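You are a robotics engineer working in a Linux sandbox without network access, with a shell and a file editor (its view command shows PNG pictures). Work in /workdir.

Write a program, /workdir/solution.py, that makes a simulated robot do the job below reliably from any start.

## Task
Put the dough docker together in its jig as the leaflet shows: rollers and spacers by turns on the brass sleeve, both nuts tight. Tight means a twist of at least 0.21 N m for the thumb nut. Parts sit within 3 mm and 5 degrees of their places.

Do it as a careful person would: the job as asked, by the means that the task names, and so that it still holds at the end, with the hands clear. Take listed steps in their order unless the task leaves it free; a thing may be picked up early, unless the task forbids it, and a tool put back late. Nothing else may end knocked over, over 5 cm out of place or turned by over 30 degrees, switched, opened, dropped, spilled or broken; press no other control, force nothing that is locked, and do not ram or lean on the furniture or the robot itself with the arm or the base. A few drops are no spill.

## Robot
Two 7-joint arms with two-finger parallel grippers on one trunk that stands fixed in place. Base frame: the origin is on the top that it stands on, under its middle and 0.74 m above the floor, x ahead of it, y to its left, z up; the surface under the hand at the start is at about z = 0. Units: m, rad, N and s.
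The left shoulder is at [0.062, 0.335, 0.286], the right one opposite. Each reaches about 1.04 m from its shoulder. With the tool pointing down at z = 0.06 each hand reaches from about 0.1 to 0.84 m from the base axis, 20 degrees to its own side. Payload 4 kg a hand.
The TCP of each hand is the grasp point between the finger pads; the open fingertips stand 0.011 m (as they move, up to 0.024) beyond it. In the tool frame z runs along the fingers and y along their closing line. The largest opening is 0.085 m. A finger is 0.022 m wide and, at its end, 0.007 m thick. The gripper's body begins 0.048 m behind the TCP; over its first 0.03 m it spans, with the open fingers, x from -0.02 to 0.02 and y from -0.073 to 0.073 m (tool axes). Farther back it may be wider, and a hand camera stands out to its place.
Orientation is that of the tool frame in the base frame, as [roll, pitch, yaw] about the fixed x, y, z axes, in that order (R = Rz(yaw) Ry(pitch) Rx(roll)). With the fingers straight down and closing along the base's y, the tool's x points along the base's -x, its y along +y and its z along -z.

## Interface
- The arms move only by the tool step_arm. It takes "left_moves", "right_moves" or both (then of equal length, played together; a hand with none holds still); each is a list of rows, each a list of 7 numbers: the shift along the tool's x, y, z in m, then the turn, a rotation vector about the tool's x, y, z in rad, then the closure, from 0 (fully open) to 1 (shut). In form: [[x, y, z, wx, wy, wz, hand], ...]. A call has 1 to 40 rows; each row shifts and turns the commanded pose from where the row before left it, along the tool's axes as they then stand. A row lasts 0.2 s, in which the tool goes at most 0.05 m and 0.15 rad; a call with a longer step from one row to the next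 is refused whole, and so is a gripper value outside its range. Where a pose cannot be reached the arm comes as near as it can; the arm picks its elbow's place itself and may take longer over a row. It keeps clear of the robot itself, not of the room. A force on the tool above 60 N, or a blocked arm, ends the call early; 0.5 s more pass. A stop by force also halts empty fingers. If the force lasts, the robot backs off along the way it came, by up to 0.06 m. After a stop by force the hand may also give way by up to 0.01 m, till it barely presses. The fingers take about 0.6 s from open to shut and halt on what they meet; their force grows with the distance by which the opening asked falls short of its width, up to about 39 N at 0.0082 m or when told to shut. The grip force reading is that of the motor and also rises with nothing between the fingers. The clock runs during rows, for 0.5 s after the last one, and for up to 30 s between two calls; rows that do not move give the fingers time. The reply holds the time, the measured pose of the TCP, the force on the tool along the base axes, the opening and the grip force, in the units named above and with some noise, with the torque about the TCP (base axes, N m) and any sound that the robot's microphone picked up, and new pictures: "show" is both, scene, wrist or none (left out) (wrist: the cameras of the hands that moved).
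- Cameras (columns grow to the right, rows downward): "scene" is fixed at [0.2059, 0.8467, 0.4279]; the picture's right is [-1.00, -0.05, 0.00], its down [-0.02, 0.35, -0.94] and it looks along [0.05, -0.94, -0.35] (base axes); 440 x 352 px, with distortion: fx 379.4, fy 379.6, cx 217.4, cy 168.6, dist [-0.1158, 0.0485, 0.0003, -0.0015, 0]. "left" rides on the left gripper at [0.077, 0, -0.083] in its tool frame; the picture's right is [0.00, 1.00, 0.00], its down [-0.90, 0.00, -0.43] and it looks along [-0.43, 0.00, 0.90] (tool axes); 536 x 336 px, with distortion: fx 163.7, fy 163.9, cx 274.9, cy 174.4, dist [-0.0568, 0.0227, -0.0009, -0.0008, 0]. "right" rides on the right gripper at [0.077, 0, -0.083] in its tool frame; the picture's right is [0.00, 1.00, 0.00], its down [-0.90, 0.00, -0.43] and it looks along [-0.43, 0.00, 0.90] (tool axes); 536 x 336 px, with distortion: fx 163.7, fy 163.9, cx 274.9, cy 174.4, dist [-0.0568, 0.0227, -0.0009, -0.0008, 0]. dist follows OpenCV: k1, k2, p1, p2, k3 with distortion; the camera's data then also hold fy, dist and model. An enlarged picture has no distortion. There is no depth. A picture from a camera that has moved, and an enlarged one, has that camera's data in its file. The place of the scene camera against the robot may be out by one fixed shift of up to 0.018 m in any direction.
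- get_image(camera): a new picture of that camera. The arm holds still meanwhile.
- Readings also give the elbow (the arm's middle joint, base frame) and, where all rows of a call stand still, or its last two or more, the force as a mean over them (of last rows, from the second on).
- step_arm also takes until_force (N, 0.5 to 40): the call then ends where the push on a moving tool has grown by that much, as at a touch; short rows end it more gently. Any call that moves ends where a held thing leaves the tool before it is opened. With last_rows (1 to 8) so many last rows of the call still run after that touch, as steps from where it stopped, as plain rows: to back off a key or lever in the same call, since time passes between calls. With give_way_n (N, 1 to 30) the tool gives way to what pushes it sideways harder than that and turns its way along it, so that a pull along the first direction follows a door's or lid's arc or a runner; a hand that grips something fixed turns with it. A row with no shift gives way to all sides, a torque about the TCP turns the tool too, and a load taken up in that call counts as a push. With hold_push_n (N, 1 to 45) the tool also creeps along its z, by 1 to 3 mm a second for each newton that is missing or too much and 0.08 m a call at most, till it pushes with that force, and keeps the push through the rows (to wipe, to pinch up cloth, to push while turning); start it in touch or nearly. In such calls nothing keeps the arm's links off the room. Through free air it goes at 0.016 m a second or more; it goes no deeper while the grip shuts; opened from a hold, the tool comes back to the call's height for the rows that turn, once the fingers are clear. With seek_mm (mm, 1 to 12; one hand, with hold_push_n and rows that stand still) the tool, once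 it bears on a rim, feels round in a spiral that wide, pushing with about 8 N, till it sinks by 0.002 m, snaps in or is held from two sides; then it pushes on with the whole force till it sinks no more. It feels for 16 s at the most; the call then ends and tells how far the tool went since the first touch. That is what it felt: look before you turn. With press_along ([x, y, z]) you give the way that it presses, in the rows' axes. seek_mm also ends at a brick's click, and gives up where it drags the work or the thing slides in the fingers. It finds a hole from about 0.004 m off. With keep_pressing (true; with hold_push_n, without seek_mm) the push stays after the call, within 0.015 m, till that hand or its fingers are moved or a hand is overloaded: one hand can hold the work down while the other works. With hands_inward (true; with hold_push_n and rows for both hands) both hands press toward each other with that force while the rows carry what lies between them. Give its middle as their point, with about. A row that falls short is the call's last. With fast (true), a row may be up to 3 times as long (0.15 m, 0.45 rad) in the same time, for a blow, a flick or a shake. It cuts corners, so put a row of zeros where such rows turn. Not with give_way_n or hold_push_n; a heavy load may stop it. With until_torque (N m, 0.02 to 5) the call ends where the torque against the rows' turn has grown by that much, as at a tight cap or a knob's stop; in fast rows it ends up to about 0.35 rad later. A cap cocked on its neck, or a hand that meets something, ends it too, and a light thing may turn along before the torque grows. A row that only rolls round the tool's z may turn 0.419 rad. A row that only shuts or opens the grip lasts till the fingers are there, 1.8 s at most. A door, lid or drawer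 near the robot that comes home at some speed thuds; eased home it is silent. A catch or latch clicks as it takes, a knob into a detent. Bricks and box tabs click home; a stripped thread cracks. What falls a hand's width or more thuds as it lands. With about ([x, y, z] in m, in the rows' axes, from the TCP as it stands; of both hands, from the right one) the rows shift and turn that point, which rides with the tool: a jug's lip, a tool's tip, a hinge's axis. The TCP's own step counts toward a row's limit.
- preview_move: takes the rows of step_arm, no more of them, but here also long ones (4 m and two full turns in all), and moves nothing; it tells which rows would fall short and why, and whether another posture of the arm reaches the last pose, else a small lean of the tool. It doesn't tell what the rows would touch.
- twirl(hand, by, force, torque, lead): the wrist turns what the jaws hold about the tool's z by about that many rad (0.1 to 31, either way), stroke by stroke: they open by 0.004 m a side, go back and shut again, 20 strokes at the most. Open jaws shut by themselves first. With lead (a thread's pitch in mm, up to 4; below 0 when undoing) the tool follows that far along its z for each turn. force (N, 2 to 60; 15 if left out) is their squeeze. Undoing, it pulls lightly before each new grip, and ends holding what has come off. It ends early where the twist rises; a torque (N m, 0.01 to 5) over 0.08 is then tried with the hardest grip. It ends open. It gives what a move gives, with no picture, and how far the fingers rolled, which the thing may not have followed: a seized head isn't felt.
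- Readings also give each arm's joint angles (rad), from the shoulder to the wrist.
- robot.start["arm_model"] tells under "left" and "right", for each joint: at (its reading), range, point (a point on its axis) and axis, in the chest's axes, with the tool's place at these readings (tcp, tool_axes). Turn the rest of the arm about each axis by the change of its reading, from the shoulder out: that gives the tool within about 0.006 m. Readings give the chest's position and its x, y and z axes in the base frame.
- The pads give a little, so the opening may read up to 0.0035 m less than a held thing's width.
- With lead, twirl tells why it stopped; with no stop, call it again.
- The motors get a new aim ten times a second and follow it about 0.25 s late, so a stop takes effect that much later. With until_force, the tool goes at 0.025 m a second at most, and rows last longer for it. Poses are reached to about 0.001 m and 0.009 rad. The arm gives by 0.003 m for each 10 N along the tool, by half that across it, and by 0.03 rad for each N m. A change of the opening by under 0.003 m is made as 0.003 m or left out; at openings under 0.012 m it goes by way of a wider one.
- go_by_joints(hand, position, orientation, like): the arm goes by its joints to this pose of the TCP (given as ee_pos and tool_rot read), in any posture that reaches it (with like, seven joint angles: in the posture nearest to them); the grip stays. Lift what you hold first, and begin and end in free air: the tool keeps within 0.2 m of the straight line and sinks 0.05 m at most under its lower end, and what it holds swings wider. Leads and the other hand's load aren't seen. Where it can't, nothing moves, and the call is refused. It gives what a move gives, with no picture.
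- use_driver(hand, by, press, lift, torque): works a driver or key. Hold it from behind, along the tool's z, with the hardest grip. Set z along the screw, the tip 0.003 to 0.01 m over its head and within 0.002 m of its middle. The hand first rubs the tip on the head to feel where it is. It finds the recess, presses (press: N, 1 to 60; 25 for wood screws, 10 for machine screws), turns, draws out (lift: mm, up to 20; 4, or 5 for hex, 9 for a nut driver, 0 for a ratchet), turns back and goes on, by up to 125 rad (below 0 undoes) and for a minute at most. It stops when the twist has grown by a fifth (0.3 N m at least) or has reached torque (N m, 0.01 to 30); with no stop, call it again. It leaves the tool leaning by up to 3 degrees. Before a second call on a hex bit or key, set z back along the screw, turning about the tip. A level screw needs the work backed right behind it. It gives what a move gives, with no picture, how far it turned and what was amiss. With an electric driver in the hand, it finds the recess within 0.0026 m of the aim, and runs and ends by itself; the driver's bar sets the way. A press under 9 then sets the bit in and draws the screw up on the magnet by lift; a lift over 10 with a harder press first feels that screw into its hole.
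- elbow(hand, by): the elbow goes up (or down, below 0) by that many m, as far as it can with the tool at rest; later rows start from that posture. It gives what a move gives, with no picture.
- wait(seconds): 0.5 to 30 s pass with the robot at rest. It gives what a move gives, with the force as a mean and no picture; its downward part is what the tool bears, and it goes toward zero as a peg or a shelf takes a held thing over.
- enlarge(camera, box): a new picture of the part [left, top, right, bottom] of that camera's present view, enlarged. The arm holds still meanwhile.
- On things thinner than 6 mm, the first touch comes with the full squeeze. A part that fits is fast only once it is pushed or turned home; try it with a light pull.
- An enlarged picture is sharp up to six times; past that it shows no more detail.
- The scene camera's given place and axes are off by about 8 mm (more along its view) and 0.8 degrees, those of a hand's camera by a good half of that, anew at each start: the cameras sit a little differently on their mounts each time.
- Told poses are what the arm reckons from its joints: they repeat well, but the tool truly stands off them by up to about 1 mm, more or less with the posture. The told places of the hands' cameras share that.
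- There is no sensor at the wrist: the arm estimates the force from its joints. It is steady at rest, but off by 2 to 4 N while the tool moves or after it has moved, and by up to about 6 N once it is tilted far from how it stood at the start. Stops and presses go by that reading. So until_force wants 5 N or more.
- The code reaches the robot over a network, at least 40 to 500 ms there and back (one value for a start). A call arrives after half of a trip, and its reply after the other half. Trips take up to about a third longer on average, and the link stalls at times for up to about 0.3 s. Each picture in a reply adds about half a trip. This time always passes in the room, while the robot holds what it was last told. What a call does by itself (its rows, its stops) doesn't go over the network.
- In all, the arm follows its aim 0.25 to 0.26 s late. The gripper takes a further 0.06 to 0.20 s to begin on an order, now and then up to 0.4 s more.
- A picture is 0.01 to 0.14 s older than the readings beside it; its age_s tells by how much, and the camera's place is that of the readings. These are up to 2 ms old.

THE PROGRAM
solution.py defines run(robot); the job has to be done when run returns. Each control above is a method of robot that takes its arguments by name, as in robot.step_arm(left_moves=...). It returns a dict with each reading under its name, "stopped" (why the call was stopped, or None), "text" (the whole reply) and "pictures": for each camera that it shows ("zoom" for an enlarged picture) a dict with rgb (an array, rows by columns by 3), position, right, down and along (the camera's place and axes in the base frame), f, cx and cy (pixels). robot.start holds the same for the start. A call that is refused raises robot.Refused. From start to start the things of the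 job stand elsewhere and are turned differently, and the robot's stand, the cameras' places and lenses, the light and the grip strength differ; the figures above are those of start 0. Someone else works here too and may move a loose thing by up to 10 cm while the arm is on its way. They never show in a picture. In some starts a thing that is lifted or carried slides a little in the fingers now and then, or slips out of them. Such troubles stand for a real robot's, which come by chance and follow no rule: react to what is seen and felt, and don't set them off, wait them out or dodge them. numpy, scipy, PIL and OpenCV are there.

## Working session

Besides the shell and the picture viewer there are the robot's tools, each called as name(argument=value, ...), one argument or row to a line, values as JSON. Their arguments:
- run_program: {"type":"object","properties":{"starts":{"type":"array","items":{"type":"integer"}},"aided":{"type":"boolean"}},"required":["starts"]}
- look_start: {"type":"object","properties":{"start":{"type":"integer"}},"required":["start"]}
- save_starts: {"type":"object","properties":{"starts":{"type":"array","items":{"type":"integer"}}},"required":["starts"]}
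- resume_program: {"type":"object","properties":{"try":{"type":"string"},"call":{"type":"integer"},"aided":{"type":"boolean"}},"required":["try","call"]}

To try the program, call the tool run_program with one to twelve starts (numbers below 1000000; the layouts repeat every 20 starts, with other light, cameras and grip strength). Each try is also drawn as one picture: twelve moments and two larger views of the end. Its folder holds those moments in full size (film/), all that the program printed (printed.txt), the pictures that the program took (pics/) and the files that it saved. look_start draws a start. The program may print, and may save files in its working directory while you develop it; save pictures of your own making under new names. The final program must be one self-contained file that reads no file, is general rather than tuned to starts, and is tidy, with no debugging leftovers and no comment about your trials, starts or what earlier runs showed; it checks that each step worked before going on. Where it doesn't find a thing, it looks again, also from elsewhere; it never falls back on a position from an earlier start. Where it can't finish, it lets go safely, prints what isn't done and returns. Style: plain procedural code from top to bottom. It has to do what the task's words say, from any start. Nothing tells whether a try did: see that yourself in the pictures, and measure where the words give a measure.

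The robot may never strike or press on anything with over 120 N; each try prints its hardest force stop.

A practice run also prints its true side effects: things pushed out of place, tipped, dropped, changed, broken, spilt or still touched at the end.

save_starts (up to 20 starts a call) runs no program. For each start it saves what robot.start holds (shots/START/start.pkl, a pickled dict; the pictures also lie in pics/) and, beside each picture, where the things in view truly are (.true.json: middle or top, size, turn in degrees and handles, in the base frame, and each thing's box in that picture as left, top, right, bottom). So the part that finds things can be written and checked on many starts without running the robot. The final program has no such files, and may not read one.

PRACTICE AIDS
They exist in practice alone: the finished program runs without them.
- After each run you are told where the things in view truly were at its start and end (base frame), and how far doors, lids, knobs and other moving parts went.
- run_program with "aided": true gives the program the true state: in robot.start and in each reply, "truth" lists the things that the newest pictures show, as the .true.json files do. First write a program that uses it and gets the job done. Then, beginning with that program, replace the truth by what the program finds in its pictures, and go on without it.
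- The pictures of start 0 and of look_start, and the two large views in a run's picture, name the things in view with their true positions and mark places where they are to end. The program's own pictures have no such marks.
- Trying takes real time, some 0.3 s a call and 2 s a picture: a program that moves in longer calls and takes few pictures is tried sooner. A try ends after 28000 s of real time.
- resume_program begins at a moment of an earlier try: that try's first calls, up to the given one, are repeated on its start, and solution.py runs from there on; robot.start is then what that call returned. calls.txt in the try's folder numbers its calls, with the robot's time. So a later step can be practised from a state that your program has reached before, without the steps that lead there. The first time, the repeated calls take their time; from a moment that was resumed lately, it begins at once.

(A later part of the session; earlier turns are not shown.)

View /workdir/runs/054_start265/film.png

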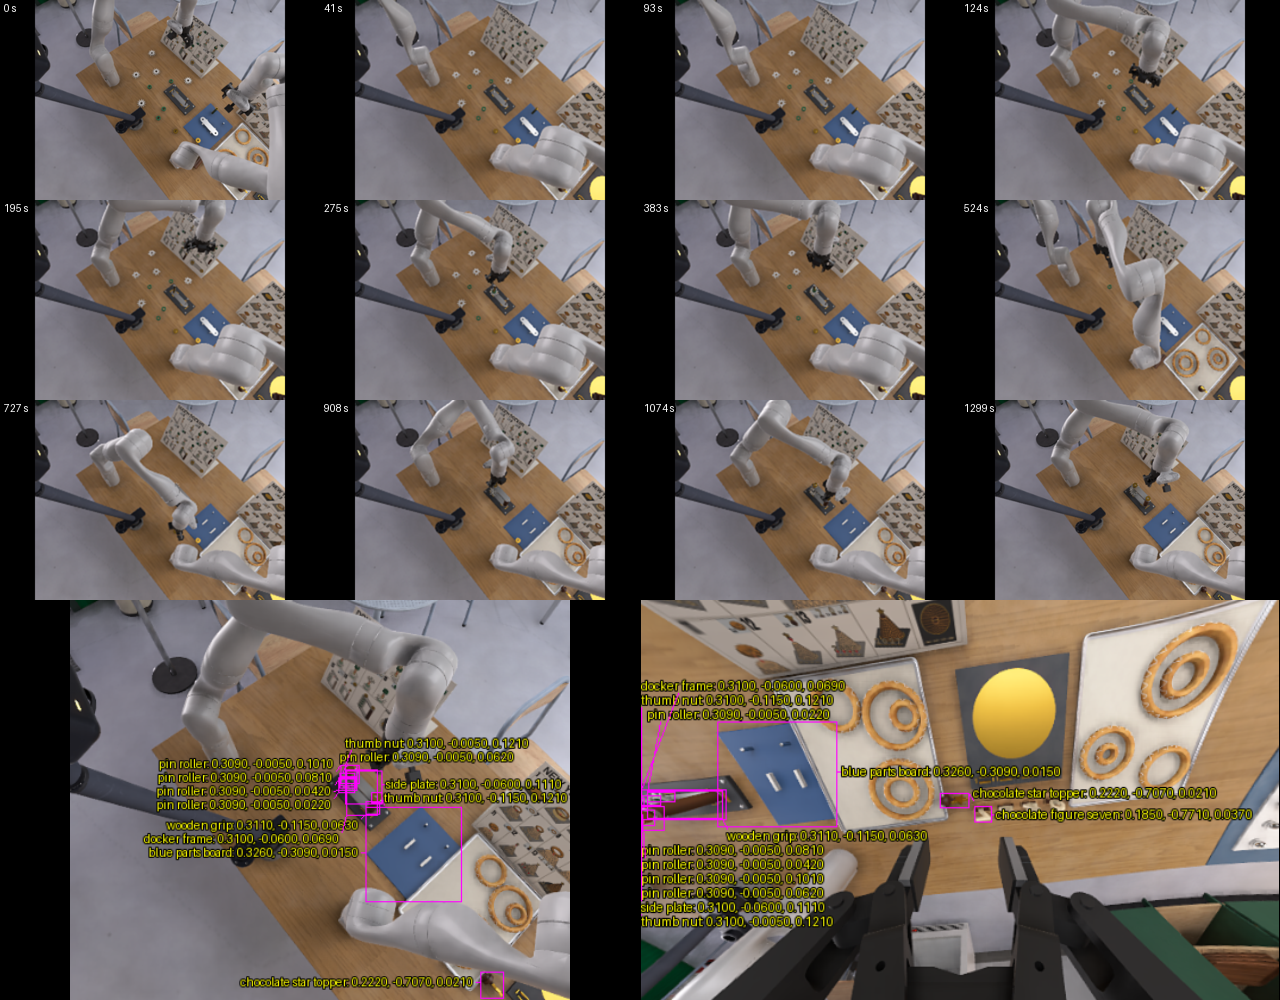

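```bash
cd /workdir; wc -l src/*.py; ls runs | tail -20
```

```text
  152 src/1_head.py
  247 src/2_arm.py
  255 src/3_see.py
  270 src/4_find.py
  250 src/5_plan.py
  253 src/6_look.py
  311 src/7_job.py
 1738 total
051_start245
052_start214
052_start215
052_start217
052_start245
053_start215
053_start217
053_start245
054_start260
054_start262
054_start263
054_start265
054_start269
054_start270
054_start271
054_start272
054_start273
054_start275
054_start277
054_start278
```

```bash
cd /workdir; ls runs/054_start265; cat runs/054_start265/printed.txt; awk 'NR>=300 && NR<=420' runs/054_start265/calls.txt | cut -c1-200
```

```text
calls.txt
film
film.png
pics
printed.txt
solution.py
300 460.9 s step_arm
301 462.4 s step_arm
302 464.2 s go_by_joints
303 466.9 s step_arm
304 468.0 s go_by_joints
305 468.2 s preview_move
306 470.0 s step_arm
307 470.2 s enlarge
308 472.5 s step_arm
309 478.2 s go_by_joints
310 485.6 s go_by_joints
311 485.8 s enlarge
312 486.6 s preview_move
313 489.3 s step_arm
314 489.5 s enlarge
315 490.8 s step_arm
316 491.0 s enlarge
317 491.6 s preview_move
318 493.0 s step_arm
319 494.7 s step_arm
320 496.0 s step_arm
321 497.7 s step_arm
322 499.3 s step_arm
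323 501.2 s step_arm
324 501.4 s preview_move
325 505.7 s step_arm
326 505.9 s enlarge
327 506.4 s enlarge
328 508.2 s step_arm
329 511.7 s step_arm
330 513.2 s step_arm
331 514.7 s step_arm
332 514.9 s preview_move
333 516.2 s step_arm
334 516.3 s enlarge
335 516.7 s preview_move
336 517.8 s step_arm
337 518.0 s enlarge
338 520.3 s step_arm
339 522.0 s go_by_joints
340 523.5 s step_arm
341 523.6 s enlarge
342 524.1 s preview_move
343 526.8 s step_arm
344 526.9 s enlarge
345 528.3 s step_arm
346 528.5 s enlarge
347 528.9 s preview_move
348 530.4 s step_arm
349 532.1 s step_arm
350 533.3 s step_arm
351 535.0 s step_arm
352 536.7 s step_arm
353 538.5 s step_arm
354 538.8 s preview_move
355 542.2 s step_arm
356 542.4 s enlarge
357 542.8 s enlarge
358 544.4 s step_arm
359 547.6 s step_arm
360 549.1 s step_arm
361 550.5 s step_arm
362 550.8 s preview_move
363 551.8 s step_arm
364 552.0 s enlarge
365 554.1 s go_by_joints
366 556.2 s step_arm
367 559.9 s go_by_joints
368 561.7 s step_arm
369 561.9 s enlarge
370 562.5 s preview_move
371 565.3 s step_arm
372 565.5 s enlarge
373 567.0 s step_arm
374 567.2 s enlarge
375 567.8 s preview_move
376 569.3 s step_arm
377 570.8 s step_arm
378 572.0 s step_arm
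379 573.7 s step_arm
380 575.4 s step_arm
381 577.3 s step_arm
382 577.5 s preview_move
383 584.3 s step_arm
384 584.4 s enlarge
385 584.9 s enlarge
386 586.5 s step_arm
387 589.3 s step_arm
388 590.8 s step_arm
389 592.2 s step_arm
390 594.5 s step_arm
391 598.8 s go_by_joints
392 599.0 s preview_move
393 600.9 s step_arm
394 601.0 s enlarge
395 601.4 s preview_move
396 602.5 s step_arm
397 602.6 s enlarge
398 605.0 s step_arm
399 612.5 s go_by_joints
400 613.9 s step_arm
401 614.1 s enlarge
402 619.1 s go_by_joints
403 619.3 s preview_move
404 621.8 s step_arm
405 621.9 s enlarge
406 623.3 s step_arm
407 623.5 s enlarge
408 624.1 s preview_move
409 625.5 s step_arm
410 627.2 s step_arm
411 628.5 s step_arm
412 630.2 s step_arm
413 636.2 s step_arm
414 638.1 s step_arm
415 638.3 s preview_move
416 645.8 s step_arm
417 646.0 s enlarge
418 646.4 s enlarge
419 647.8 s step_arm
420 653.8 s step_arm
```

```bash
cd /workdir; cat src/1_head.py src/2_arm.py
```

```text
"""Puts the dough docker together in its jig, in the order of the leaflet.

The hand cameras find the jig, the parts and what stands in the way, and are calibrated on the jig.
Each part is looked at before it is taken, measured in the fingers, threaded on under a force limit
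and looked at again in its place. Lengths are in metres, angles in radians; a pose is (place, axes).
"""
from contextlib import suppress
from itertools import product
from types import SimpleNamespace as Record

import cv2
import numpy as np
from scipy.optimize import minimize
from scipy.spatial import cKDTree
from scipy.spatial.transform import Rotation

X, Y, Z = np.eye(3)
DOWN = np.diag([-1.0, 1.0, -1.0])
HANDS = ("right", "left")

# The robot.
UPPER_ARM, FOREARM, WRIST_TO_TCP = 0.4208, 0.3143, 0.3095
WIDEST, HALF_PAD = 0.0853, 0.011
CAMERA_SEAT = np.array([0.0767, 0.0, -0.0832])
TRAVEL_HEIGHT, HOVER = 0.33, 0.06

# The robot's mast leans back from a foot and a bracket; here as columns: x, top, radius.
MAST = ((0.0, 0.06, 0.048), (0.04, 0.1, 0.03), (-0.05, 0.1, 0.03), (-0.025, 0.25, 0.016), (-0.06, 0.4, 0.018), (-0.11, 0.8, 0.02))

# The frame in its jig. The jig's x runs from the wooden grip's post to the rollers' post.
POST_X, POST_RADIUS, JIG_HALF = 0.055, 0.004, (0.105, 0.045)
JIG_TOP, FRAME_TOP, SLEEVE_TOP, PLATE_TOP, POST_TOP = 0.012, 0.017, 0.109, 0.114, 0.126
BOARD_TOP, PLATE_REST = 0.008, 0.018

# The nuts need 0.21 N m; more is asked of the wrist, whose reading of the twist is rough.
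THREAD_PITCH_MM, SNUG, TIGHT = 1.25, 0.26, 0.42

# The parts, each about its own z: radius, half its height, radius of the bore, width between the pads,
# how far below its top the fingertips go, and the least and most area of its patch in a picture.
SHAPES = {
    "sleeve": Record(radius=0.007, half=0.046, bore=0.0045, width=0.014, depth=0.030, patch=(1.2e-4, 4e-3)),
    "roller": Record(radius=0.0171, half=0.005, bore=0.0075, width=0.054, depth=0.0085, patch=(7e-4, 4e-3)),
    "spacer": Record(radius=0.0139, half=0.005, bore=0.0075, width=0.028, depth=0.008, patch=(1.8e-4, 1.4e-3)),
    "grip": Record(radius=0.0139, half=0.046, bore=0.0045, width=0.028, depth=0.030, patch=(4e-4, 7e-3)),
    "plate": Record(radius=0.016, half=0.0025, bore=0.0045, width=0.032, depth=0.008, patch=(2.5e-3, 9e-3)),
    "nut": Record(radius=0.0145, half=0.005, bore=0.0042, width=0.030, depth=0.0095, patch=(2e-4, 1.6e-3)),
}
TUBES, RINGS = ("sleeve", "grip"), ("spacer", "nut")
PIN_STEP, PIN_REACH = np.pi / 6, 0.028
CHAMFER, RIDGE, COLLAR, COLLAR_RADIUS = 0.001, 0.0005, 0.004, 0.0085

# How well an outline agrees with a picture of the thing itself.
LIKELY, SURE = 0.6, 0.68

# What the program knows at any moment; begin() fills it.
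S = Record()


class Stuck(Exception):
    """The job cannot go on."""


class Slipped(Exception):
    """A part has left the fingers."""


# ---------------------------------------------------------------- geometry

def unit(v):
    return v / np.linalg.norm(v, axis=-1, keepdims=True)


def apart(a, b):
    return float(np.linalg.norm(np.subtract(a, b)))


def rot(vector):
    return cv2.Rodrigues(np.asarray(vector, float))[0]


def turn_between(R0, R1):
    """The rotation vector from R0 to R1, in the axes of R0."""
    return Rotation.from_matrix(R0.T @ R1).as_rotvec()


def swing(a, b):
    """The least rotation that lays direction a on direction b."""
    across = np.cross(a, b)
    return rot(across / (np.linalg.norm(across) + 1e-12) * np.arctan2(np.linalg.norm(across), a @ b))


def heading(v):
    return np.arctan2(v[1], v[0])


def bearing(angle):
    return np.array([np.cos(angle), np.sin(angle), 0.0])


def wrapped(angle, period=2 * np.pi):
    return (angle + period / 2) % period - period / 2


def at_height(p, z):
    return np.array([p[0], p[1], z])


def grid(step, *reaches):
    """Shifts a step apart that go either way along each of these vectors, as far as it is long."""
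    counts = [round(np.linalg.norm(reach) / step) for reach in reaches]
    return np.array(list(product(*[np.linspace(-1, 1, 2 * count + 1) for count in counts]))) @ np.array(reaches)


def thing(kind, p, R=np.eye(3)):
    return Record(kind=kind, p=np.array(p, float), R=np.array(R), score=0.0, clutter=np.zeros((0, 4)))


def upright(part):
    return abs(part.R[2, 2]) > 0.9


def underside(kind):
    """How far a part reaches below its middle; the nut has a collar under its knurled head."""
    return SHAPES[kind].half + (COLLAR if kind == "nut" else 0.0)


def resting_height(kind, R):
    """How high a part's middle is above what it rests on."""
    shape, up = SHAPES[kind], R[2, 2]
    return max(shape.half * abs(up) + shape.radius * np.hypot(R[0, 2], R[1, 2]), underside(kind) * up)


def changed(part, by):
    """The part shifted by the first three numbers, and tilted about x and y by the other two."""
    return thing(part.kind, part.p + by[:3], rot([*by[3:], 0.0]) @ part.R)


def turned_over(part):
    return thing(part.kind, part.p, part.R @ rot(np.pi * Y))


def ends_of(part):
    reach = POST_X * part.R[:, 0] if part.kind == "plate" else SHAPES[part.kind].half * part.R[:, 2]
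    return [part.p + reach, part.p - reach]


def in_base(held, pose):
    return thing(held.kind, pose[0] + pose[1] @ held.p, pose[1] @ held.R)


def on_jig(x, z):
    return at_height(S.jig.p + x * S.jig.R[:, 0], z)
# ---------------------------------------------------------------- the arms

def call(control, **arguments):
    reply = getattr(S.robot, control)(**arguments)
    S.now.update(reply)
    return reply


def tool(hand):
    return np.array(S.now[hand + "_ee_pos"]), Rotation.from_euler("xyz", S.now[hand + "_tool_rot"]).as_matrix()


def joints(hand):
    return np.array(S.now[hand + "_joint angles"])


def opening(hand):
    return S.now[hand + "_gripper_width"]


def fingertip(width):
    """How far the fingertips stand beyond the TCP; they swing on a link."""
    return np.sqrt(0.05715 ** 2 - (width / 2 - 0.0049) ** 2) - 0.032


def read_arm(hand):
    """The shoulder's place, the joints' senses and the tool's axes with all joints at zero."""
    model = S.robot.start["arm_model"][hand]
    R, senses = np.eye(3), []
    for angle, axis in zip(model["at"], np.array(model["axis"])):
        senses.append(np.sign((R @ axis).sum()))
        R = R @ rot(-angle * axis)
    shoulder = at_height(model["point"][0], model["point"][1][2]) + S.robot.start["chest position"]
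    return Record(shoulder=shoulder, senses=np.array(senses), axes=R @ np.array(model["tool_axes"]).T,
                  limits=np.array(model["range"]), roll=np.sign(np.dot(model["axis"][6], model["tool_axes"][2])))


def zyz(R):
    return np.array([np.arctan2(R[1, 2], R[0, 2]), np.arccos(np.clip(R[2, 2], -1, 1)), np.arctan2(R[2, 1], -R[2, 0])])


def posture(hand, pose, swivel=0.0, like=None):
    """Joint angles, elbow and wrist for a pose, with the elbow up; None if the arm cannot take it.

    Shoulder and wrist can each be set in two ways; the one nearer to like, or to a plain posture, is taken.
    """
    arm, (p, R) = S.arms[hand], pose
    wrist = p - WRIST_TO_TCP * R[:, 2]
    span = apart(wrist, arm.shoulder)
    if not 0.255 < span < 0.724:
        return None
    out = (wrist - arm.shoulder) / span
    hinge = rot(swivel * out) @ unit(np.array([-out[1], out[0], 0.0]))
    lift = np.arccos((UPPER_ARM ** 2 + span ** 2 - FOREARM ** 2) / (2 * UPPER_ARM * span))
    bend = np.arccos((span ** 2 - UPPER_ARM ** 2 - FOREARM ** 2) / (2 * UPPER_ARM * FOREARM))
    along = rot(-lift * hinge) @ out
    upper = np.c_[np.cross(hinge, along), hinge, along]
    angles = np.r_[zyz(upper), bend, zyz((upper @ rot(bend * Y)).T @ R @ arm.axes.T)]
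    like = np.array([heading(out), 0.5, 0, bend, 0, 1.5, 0]) if like is None else like.angles * arm.senses
    for group, compared in ((slice(0, 3), 3), (slice(4, 7), 2)):
        twins = angles[group], wrapped(angles[group] * [1, -1, 1] + [np.pi, 0, np.pi])
        angles[group] = min(twins, key=lambda twin: apart(twin[:compared], like[group][:compared]))
    angles *= arm.senses
    room = np.minimum(angles - arm.limits[:, 0], arm.limits[:, 1] - angles)
    if room[[0, 1, 2, 4, 6]].min() < 0.15 or room[5] < 0.06 or abs(angles[5]) < 0.2:
        return None
    return Record(angles=angles, elbow=arm.shoulder + UPPER_ARM * along, wrist=wrist, span=span)


def pose_of(hand, angles):
    """The tool's pose in a posture."""
    arm = S.arms[hand]
    q = angles * arm.senses
    upper = Rotation.from_euler("ZYZ", q[:3]).as_matrix()
    fore = upper @ rot(q[3] * Y)
    R = fore @ Rotation.from_euler("ZYZ", q[4:]).as_matrix() @ arm.axes
    return arm.shoulder + UPPER_ARM * upper[:, 2] + FOREARM * fore[:, 2] + WRIST_TO_TCP * R[:, 2], R


def rows_along(hand, poses, step):
    """The rows of step_arm that lead from the commanded pose through these poses."""
    (p, R), rows = S.aim[hand], []
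    closure = float(np.clip(1 - S.asked[hand] / WIDEST, 0, 1))
    for p1, R1 in poses:
        turn = turn_between(R, R1)
        count = int(np.ceil(max(apart(p, p1) / step, np.linalg.norm(turn) / 0.1, 1)))
        for k in range(count):
            rows.append([*((R @ rot(turn * k / count)).T @ (p1 - p) / count), *(turn / count), closure])
        p, R = p1, R1
    return np.array(rows).tolist()


def holding(hand, kind):
    """Whether the fingers stand as far apart as such a part is wide."""
    return abs(opening(hand) - SHAPES[kind].width + 0.001) < 0.0055


def check_hold(hand):
    if hand in S.held and ("left the tool" in (S.now["stopped"] or "") or not holding(hand, S.held[hand].kind)):
        raise Slipped


def move(hand, poses, step=0.03, **options):
    """Moves on straight lines through the poses and comes to rest; tells whether the tool got there."""
    rows = rows_along(hand, poses + poses[-1:], step)
    for first in range(0, len(rows), 40):
        stopped = call("step_arm", **{hand + "_moves": rows[first:first + 40]}, **options)["stopped"]
        if stopped:
            break
    p, R = tool(hand)
    arrived = not stopped and apart(p, poses[-1][0]) < 0.003 and np.linalg.norm(turn_between(R, poses[-1][1])) < 0.03
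    S.aim[hand] = (poses[-1][0] + 0.2 * (p - poses[-1][0]), poses[-1][1]) if arrived else (p, R)
    check_hold(hand)
    return arrived


def shifted(hand, by):
    return S.aim[hand][0] + by, S.aim[hand][1]


def would_arrive(hand, poses):
    return "fall short" not in S.robot.preview_move(**{hand + "_moves": rows_along(hand, poses, 0.1)})["text"]


def set_fingers(hand, width):
    S.asked[hand] = width
    call("step_arm", **{hand + "_moves": rows_along(hand, [S.aim[hand]] * 3, 1.0)})


def swing_to(hand, pose, angles, halvings=2):
    """Goes by the joints from one high pose to another, in stages if need be; tells whether the tool got there."""
    try:
        call("go_by_joints", hand=hand, position=pose[0].tolist(), like=angles.tolist(),
             orientation=Rotation.from_matrix(pose[1]).as_euler("xyz").tolist())
    except S.robot.Refused:
        between = (joints(hand) + angles) / 2
        halfway = pose_of(hand, between)
        halfway = overhead(hand, halfway, 0.38 + WRIST_TO_TCP * max(0.0, halfway[1][2, 2] + 0.2))
        return halvings > 0 and swing_to(hand, halfway, between, halvings - 1) and swing_to(hand, pose, angles, halvings - 1)
    arrived = not S.now["stopped"] and apart(tool(hand)[0], pose[0]) < 0.003
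    S.aim[hand] = pose if arrived else tool(hand)
    check_hold(hand)
    return arrived


def overhead(hand, pose, height):
    """The pose at this height above the given one, drawn in as far as the arm's reach needs."""
    p, R = at_height(pose[0], max(height, pose[0][2])), pose[1]
    out = p - WRIST_TO_TCP * R[:, 2] - S.arms[hand].shoulder
    level = np.hypot(out[0], out[1])
    return p - at_height(out, 0) * max(0.0, 1 - np.sqrt(0.70 ** 2 - out[2] ** 2) / level), R


def other_hand(hand):
    return HANDS[1 - HANDS.index(hand)]


def travel_height(kind=None):
    return TRAVEL_HEIGHT + (0.04 if kind in TUBES else 0.0)


def ways_out(hand):
    """Poses from which a blocked hand may rise: farther from the robot, straighter, or with its wrist unwound."""
    p, R = S.aim[hand]
    away = unit(at_height(p - min(robot_columns()[:, :3], key=lambda column: apart(column[:2], p[:2])), 0))
    straighter = swing(R[:, 2], unit(R[:, 2] - Z)) @ R
    unwound = straighter @ rot(-0.2 * joints(hand)[6] * S.arms[hand].roll * Z)
    balls, columns = np.vstack(hand_hull(opening(hand))), tall_things()
    poses = [(p + reach * away, axes) for reach in (0.0, 0.03, 0.06) for axes in (R, straighter, unwound)]
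    return [pose for pose in poses if gap(balls, pose, columns) >= min(gap(balls, (p, R), columns), 0.01)]


def rise(hand):
    """Lifts the hand, straight up at first, to the height at which it travels; tells whether it is up there."""
    height = travel_height(S.held[hand].kind if hand in S.held else None)
    for attempt in range(3):
        if tool(hand)[0][2] > height - 0.015:
            break
        paths = []
        for start in ways_out(hand) if attempt else [S.aim[hand]]:
            low = overhead(hand, start, min(start[0][2] + HOVER, height))
            paths.append([start, low, overhead(hand, low, height)])
        move(hand, next((path for path in paths[:-1] if would_arrive(hand, path)), paths[-1]))
    return tool(hand)[0][2] > height - 0.015


def park(hand, places):
    """Puts the hand high up beside its own shoulder; farther out if the other hand is at a place near that."""
    shoulder = S.arms[hand].shoulder
    crowded = any(apart(place[:2], shoulder[:2]) < 0.3 for place in places)
    angle, reach, height = (1.0, 0.50, 0.38) if crowded else (1.15, 0.36, 0.42)
    place = at_height(shoulder + reach * bearing(angle * np.sign(shoulder[1])), height)
    if apart(tool(hand)[0], place) > 0.02 and rise(hand):
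        poses = [(place, rot(yaw * Z) @ DOWN) for yaw in np.arange(0, 2 * np.pi, 0.3)]
        options = [(pose, bent.angles) for pose in poses for bent in [posture(hand, pose)] if bent]
        for pose, angles in sorted(options, key=lambda option: apart(option[1], joints(hand)))[::6]:
            if swing_to(hand, pose, angles):
                return


def close_by(way):
    """Whether the tool is low and near enough to go straight to the first pose of a planned way."""
    off = S.aim[way.hand][0] - way.poses[0][0]
    return (way.hand == S.busy and np.hypot(off[0], off[1]) < 0.045 and -0.045 < off[2] < 0.07
            and apart(way.angles[1], joints(way.hand)) < 0.9)


def go_high(way):
    """Goes to the top of a planned way; tells whether the tool got there."""
    hand = way.hand
    park(other_hand(hand), [way.top[0], tool(hand)[0]])
    S.busy, S.jig = hand, S.calibrated.get(hand, S.jig)
    there = apart(S.aim[hand][0], way.top[0]) < 0.02 and apart(way.angles[0], joints(hand)) < 0.15
    return there or rise(hand) and swing_to(hand, way.top, way.angles[0])


def go_low(way):
    """Goes on to the first low pose of a planned way, if the arm can follow all of the way."""
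    lead = [] if close_by(way) else [overhead(way.hand, way.poses[0], way.poses[0][0][2] + HOVER)]
    return would_arrive(way.hand, lead + way.poses) and move(way.hand, lead + way.poses[:1])


def carry_across(way):
    """Carries the held part to the first pose of a planned way just above the posts, if that is clear."""
    hand, (p0, R0), (p1, R1) = way.hand, S.aim[way.hand], way.poses[0]
    turn, height = turn_between(R0, R1), max(p1[2] + 0.022, 0.19)
    if np.linalg.norm(turn) > 2.3 or abs(way.angles[1] - joints(hand))[4:].max() > 2.4:
        return False
    level = [(at_height(p0 + k * (p1 - p0), height), R0 @ rot(k * turn)) for k in np.linspace(0, 1, 15)]
    balls = np.vstack([*hand_hull(way.width), np.c_[ends_of(S.held[hand]), [PIN_REACH] * 2]])
    poses = [level[0], level[0], level[-1], level[-1]]
    awkward = sum(posture(hand, pose) is None for pose in level)
    return (awkward < 5 and min(gap(balls, pose, tall_things()) for pose in level) > 0.006
            and would_arrive(hand, poses + way.poses) and move(hand, poses + way.poses[:1]))


def go(plan):
    """Goes to the first low pose of the best open way that plan gives; returns that way, or None."""
    refused = []
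    while len(refused) < 6:
        way = plan(refused)
        if way is None or way.hand in S.held and not close_by(way) and carry_across(way):
            return way
        if (close_by(way) or go_high(way)) and go_low(way):
            return way
        refused.append(way)
    return None
```

```bash
cd /workdir; cat src/3_see.py
```

```text
# ---------------------------------------------------------------- pictures

def camera_axes(picture):
    u, _, v = np.linalg.svd(np.c_[picture["right"], picture["down"], picture["along"]])
    return u @ v


def camera_skew(hand, picture):
    """How far the told place of a camera lies from where the told pose of its tool puts it."""
    return picture["position"] - camera_axes(picture) @ S.mount[hand].T @ CAMERA_SEAT - tool(hand)[0]


def as_view(hand, picture):
    """A picture without distortion, with its camera and the pose of the tool that took it."""
    S.skew[hand] += 0.3 * (camera_skew(hand, picture) - S.skew[hand])
    p, R = picture["position"] - S.skew[hand], camera_axes(picture)
    tool_axes = R @ S.mount[hand].T
    return Record(hand=hand, p=p, R=R, f=picture["f"], c=np.array([picture["cx"], picture["cy"]]) - 0.5,
                  rgb=picture["rgb"], tone=np.log(picture["rgb"].astype(np.float32) + 25), tensors={},
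                  tool=(p - tool_axes @ CAMERA_SEAT, tool_axes), holding=hand in S.held)


def look(hand, points=None, margin=0.03):
    """Takes a picture: all of the camera's view, or enlarged to hold the points and a margin round them."""
    lens = S.lenses[hand]
    size = np.array(lens["rgb"].shape[1::-1])
    box = np.r_[0, 0, size]
    if points is not None:
        p, R = tool(hand)
        around = np.reshape(points, (-1, 1, 3)) + margin * np.r_[np.eye(3), -np.eye(3)]
        seen = ((around.reshape(-1, 3) - p) @ R - CAMERA_SEAT) @ S.mount[hand]
        flat = np.clip(seen[:, :2] / np.maximum(seen[:, 2:], 0.02), -1.6, 1.6)
        r2 = (flat ** 2).sum(1, keepdims=True)
        pixels = [lens["cx"], lens["cy"]] + lens["f"] * flat * (1 + lens["dist"][0] * r2 + lens["dist"][1] * r2 ** 2)
        half = size / 2 * np.clip((np.ptp(pixels, axis=0) / size).max(), 1 / 6, 1)
        middle = np.clip((pixels.min(0) + pixels.max(0)) / 2, half, size - half)
        box = np.r_[middle - half, middle + half]
    return as_view(hand, call("enlarge", camera=hand, box=np.round(box).astype(int).tolist())["pictures"]["zoom"])


def eye(view):
    """The camera's pose, corrected by what is known of how it sits on its mount."""
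    error = S.mount_error[view.hand]
    return view.p + view.R @ error[:3], view.R @ rot(error[3:])


def project(view, points):
    p, R = eye(view)
    seen = (points - p) @ R
    return view.c + view.f * seen[..., :2] / np.maximum(seen[..., 2:], 1e-3)


def rays(view, pixels):
    flat = (np.asarray(pixels, float) - view.c) / view.f
    return unit(np.concatenate([flat, np.ones_like(flat[..., :1])], axis=-1)) @ eye(view)[1].T


def on_level(view, pixels, z):
    """Where the pixels' rays meet the level z."""
    p, along = eye(view)[0], rays(view, pixels)
    return p + along * (z - p[2]) / np.minimum(along[..., 2:], -0.05)


def in_sight(view, pixels):
    """Which pixels lie in the picture and clear of the open gripper."""
    across, down = np.moveaxis((pixels - view.c) / view.f, -1, 0)
    behind_gripper = (down > 0.65) | ((down > 0.15) & (abs(across) > 0.3) & (abs(across) < 2.2 * down + 0.3))
    return ((pixels > 2) & (pixels < np.array(view.rgb.shape[1::-1]) - 3)).all(-1) & (view.holding | ~behind_gripper)


def sample(image, pixels):
    """The image's values at a rows-by-columns array of pixels."""
    return cv2.remap(image, pixels.astype(np.float32), None, cv2.INTER_LINEAR, borderMode=cv2.BORDER_REPLICATE)


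# ---------------------------------------------------------------- outlines: rows of point and tangent

def arc(x, y, z, radius, first=0.0, last=2 * np.pi, count=32):
    a = first + (np.arange(count) + 0.5) / count * (last - first)
    return np.c_[x + radius * np.cos(a), y + radius * np.sin(a), np.full(count, z), -np.sin(a), np.cos(a), 0 * a]


def segment(a, b, count):
    a, b = np.array(a, float), np.array(b, float)
    return np.c_[a + np.outer((np.arange(count) + 0.5) / count, b - a), np.tile(unit(b - a), (count, 1))]


def flanks(seen_from, x, radius, low, high, count):
    """The two sides of an upright cylinder."""
    towards = seen_from - x * X
    spread = np.arccos(min(1.0, radius / np.hypot(towards[0], towards[1])))
    feet = [x * X + radius * bearing(heading(towards) + side * spread) for side in (1, -1)]
    return [segment(foot + low * Z, foot + high * Z, count) for foot in feet] if spread > 0.3 else []


def hole(shape, x, z):
    """The bore's edge under its chamfer, and the chamfer's fainter rim, in the face at z."""
    return [arc(x, 0, z - np.sign(z) * CHAMFER, shape.bore, count=24), arc(x, 0, z, shape.bore + CHAMFER, count=8)]


def stadium(z):
    radius = SHAPES["plate"].radius
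    return ([segment([-POST_X, s * radius, z], [POST_X, s * radius, z], 20) for s in (1, -1)]
            + [arc(s * POST_X, 0, z, radius, -s * np.pi / 2, (2 - s) * np.pi / 2, 12) for s in (1, -1)])


def jig_outline(seen_from):
    lines = stadium(FRAME_TOP - 0.0005)
    for s in (1, -1):
        z = 0.011 * (s * seen_from[:2] < JIG_HALF)
        lines += [segment([s * 0.105, -0.04, z[0]], [s * 0.105, 0.04, z[0]], 8),
                  segment([-0.1, s * 0.045, z[1]], [0.1, s * 0.045, z[1]], 16),
                  arc(s * 0.094, 0.034, 0.013, 0.0047, count=12), arc(s * 0.094, -0.034, 0.013, 0.0047, count=12),
                  arc(s * POST_X, 0, POST_TOP, 0.003, count=12)]
        lines += flanks(seen_from, s * POST_X, POST_RADIUS, SLEEVE_TOP, POST_TOP - 0.001, 6)
    return lines


def near_rim(seen_from, z, radius):
    """The half of a cylinder's rim that faces the camera."""
    return arc(0, 0, z, radius, heading(seen_from) - 1.4, heading(seen_from) + 1.4, 12)


def collar_outline(seen_from):
    head, end = -SHAPES["nut"].half, -underside("nut")
    return flanks(seen_from, 0, COLLAR_RADIUS, end, head, 2) + [near_rim(seen_from, z, COLLAR_RADIUS) for z in (head, end)]


def round_outline(kind, seen_from):
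    shape, beside = SHAPES[kind], np.hypot(seen_from[0], seen_from[1])
    lines = flanks(seen_from, 0, shape.radius + RIDGE * (kind == "nut"), -shape.half, shape.half, 24 if kind in TUBES else 5)
    for end, face in ((1, shape.half), (-1, -underside(kind))):
        facing = end * seen_from[2] - shape.half
        if facing > 0.05 * beside:
            lines += [arc(0, 0, end * shape.half, shape.radius)] + (hole(shape, 0, face) if facing > 0.15 * beside else [])
        elif beside > 1.05 * shape.radius:
            lines.append(near_rim(seen_from, end * shape.half, shape.radius))
    return lines + (collar_outline(seen_from) if kind == "nut" and seen_from[2] < 0.25 * beside else [])


def knurling(seen_from):
    ridges = [SHAPES["nut"].radius * bearing(heading(seen_from) + angle) for angle in np.linspace(-0.9, 0.9, 17)]
    return [segment(ridge - 0.0035 * Z, ridge + 0.0035 * Z, 4) for ridge in ridges]


def outline(view, part, textured=False):
    """The edges that a thing shows to the camera, in the base frame; if textured, with a nut's knurling."""
    seen_from = part.R.T @ (eye(view)[0] - part.p)
    near = np.sign(seen_from[2])
    if part.kind == "jig":
        lines = jig_outline(seen_from)
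    elif part.kind == "post":
        lines = [arc(0, 0, 0, 0.003, count=24)] + flanks(seen_from, 0, POST_RADIUS, -0.011, -0.001, 10)
    elif part.kind == "collar":
        lines = collar_outline(seen_from)
    elif part.kind == "plate":
        shape = SHAPES["plate"]
        lines = stadium(near * shape.half) + hole(shape, POST_X, near * shape.half) + hole(shape, -POST_X, near * shape.half)
    elif part.kind == "roller":
        shape = SHAPES["roller"]
        lines = [arc(0, 0, near * shape.half, shape.radius)] + hole(shape, 0, near * shape.half)
        for R, s in product([rot(k * PIN_STEP * Z) for k in range(12)], (1, -1)):
            lines.append(segment(R @ [0.021, s * 0.003, 0], R @ [PIN_REACH, s * 0.0015, 0], 2))
    else:
        lines = round_outline(part.kind, seen_from)
    if textured and part.kind == "nut" and abs(unit(seen_from)[2]) < 0.45:
        lines += knurling(seen_from)
    lines = np.vstack(lines)
    return part.p + lines[:, :3] @ part.R.T, lines[:, 3:] @ part.R.T


# ---------------------------------------------------------------- fitting outlines to pictures

def normals(view, points, tangents):
    along = project(view, points + 1e-4 * tangents) - project(view, points) + 1e-9
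    return unit(along)[:, ::-1] * [-1, 1]


def pixels_per_metre(view, point):
    p, R = eye(view)
    return view.f / max((point - p) @ R[:, 2], 0.03)


def edge_directions(view, blur):
    """The doubled direction of the edge at each pixel, near unit length where the edge is clear."""
    blur = max(0.8, round(blur * 2) / 2)
    if blur not in view.tensors:
        soft = cv2.GaussianBlur(view.tone, (0, 0), min(blur, 1.5))
        gx, gy = cv2.Sobel(soft, -1, 1, 0) / 8, cv2.Sobel(soft, -1, 0, 1) / 8
        tensor = np.dstack([(gx * gx - gy * gy).sum(2), (2 * gx * gy).sum(2), (gx * gx + gy * gy).sum(2)])
        view.tensors[blur] = cv2.GaussianBlur(tensor[..., :2] / (tensor[..., 2:] + 0.025 ** 2), (0, 0), blur * 0.7)
    return view.tensors[blur]


def agreement(view, part, shifts=np.zeros((1, 3)), blur=0.0):
    """How well the outline lies on edges, from about 0 to 1, for each shift of the thing."""
    points, tangents = outline(view, part, textured=True)
    nx, ny = normals(view, points, tangents).T
    pixels = project(view, points + shifts[:, None])
    field = sample(edge_directions(view, blur * pixels_per_metre(view, part.p)), pixels)
    shown = in_sight(view, pixels)
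    along = (field[..., 0] * (nx * nx - ny * ny) + field[..., 1] * 2 * nx * ny) * shown
    return along.sum(1) / np.maximum(shown.sum(1), 0.7 * len(points))


def search(view, part, step, reaches, turns=np.zeros((1, 3))):
    """Lays the thing where its outline agrees best, among turns and a grid of shifts."""
    shifts = grid(step, *reaches)
    turned = [thing(part.kind, part.p, rot(turn) @ part.R) for turn in turns]
    scores = np.array([agreement(view, option, shifts, step / 2) for option in turned])
    best_turn, best_shift = np.unravel_index(scores.argmax(), scores.shape)
    part.p, part.R, part.score = part.p + shifts[best_shift], turned[best_turn].R, scores.max()


def edge_offsets(view, part, reach):
    """Outline points, how their pixels move with them, the pixel offsets to the nearest clear edges, and weights."""
    points, tangents = outline(view, part)
    pixels, across = project(view, points), normals(view, points, tangents)
    reach = max(2.0, reach * pixels_per_metre(view, part.p))
    steps = np.arange(-reach - 1, reach + 1.1, 0.5)
    soft = cv2.GaussianBlur(view.tone, (0, 0), 0.8)
    profile = sum(sample(soft, (pixels + side * across[:, ::-1] * [-1, 1])[:, None] + steps[:, None] * across[:, None])
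                  for side in (-1.2, 0, 1.2)) / 3
    slope = np.linalg.norm(profile[:, 2:] - profile[:, :-2], axis=2)
    before, middle, after, steps = slope[:, :-2], slope[:, 1:-1], slope[:, 2:], steps[2:-2]
    merit = np.minimum(middle, 0.2) * (middle > before) * (middle >= after) * np.exp(-0.5 * (steps / reach) ** 2)
    best = np.arange(len(points)), merit.argmax(1)
    offsets = steps[best[1]] + 0.25 * (before - after)[best] / np.minimum((before - 2 * middle + after)[best], -1e-6)
    weights = np.minimum(merit[best] / 0.06, 1) ** 2 * in_sight(view, pixels) / (1 + (2.5 * offsets / reach) ** 2)
    gains = np.stack([((project(view, points + 1e-5 * axis) - pixels) * across).sum(1) * 1e5 for axis in np.eye(3)], 1)
    return points, gains, offsets, weights


def fit(views, part, doubt, reaches=(0.002, 0.002, 0.0012, 0.0008, 0.0006, 0.0006), axes=np.eye(3), mount_doubt=None):
    """Refines a thing's pose on the edges in the views.

    doubt holds how far its shift and turn along the axes may be out; with mount_doubt the camera's
    seat on its mount is refined as well.
    """
    doubt = np.r_[doubt, np.full(6, 1e-9) if mount_doubt is None else mount_doubt]
    total = np.zeros(12)
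    for reach in reaches:
        normal, pull = np.diag(1 / doubt ** 2), -total / doubt ** 2
        for view in views:
            points, gains, offsets, weights = edge_offsets(view, part, reach)
            p, R = eye(view)
            slopes = np.c_[gains @ axes, np.cross(points - part.p, gains) @ axes,
                           -gains @ R, -np.cross(points - p, gains) @ R]
            normal += slopes.T @ (slopes * weights[:, None]) / 4
            pull += slopes.T @ (offsets * weights) / 4
        change = np.linalg.solve(normal, pull)
        total += change
        part.p, part.R = part.p + axes @ change[:3], rot(axes @ change[3:6]) @ part.R
        S.mount_error[views[0].hand] += change[6:]
    part.score = float(np.mean([agreement(view, part)[0] for view in views]))
```

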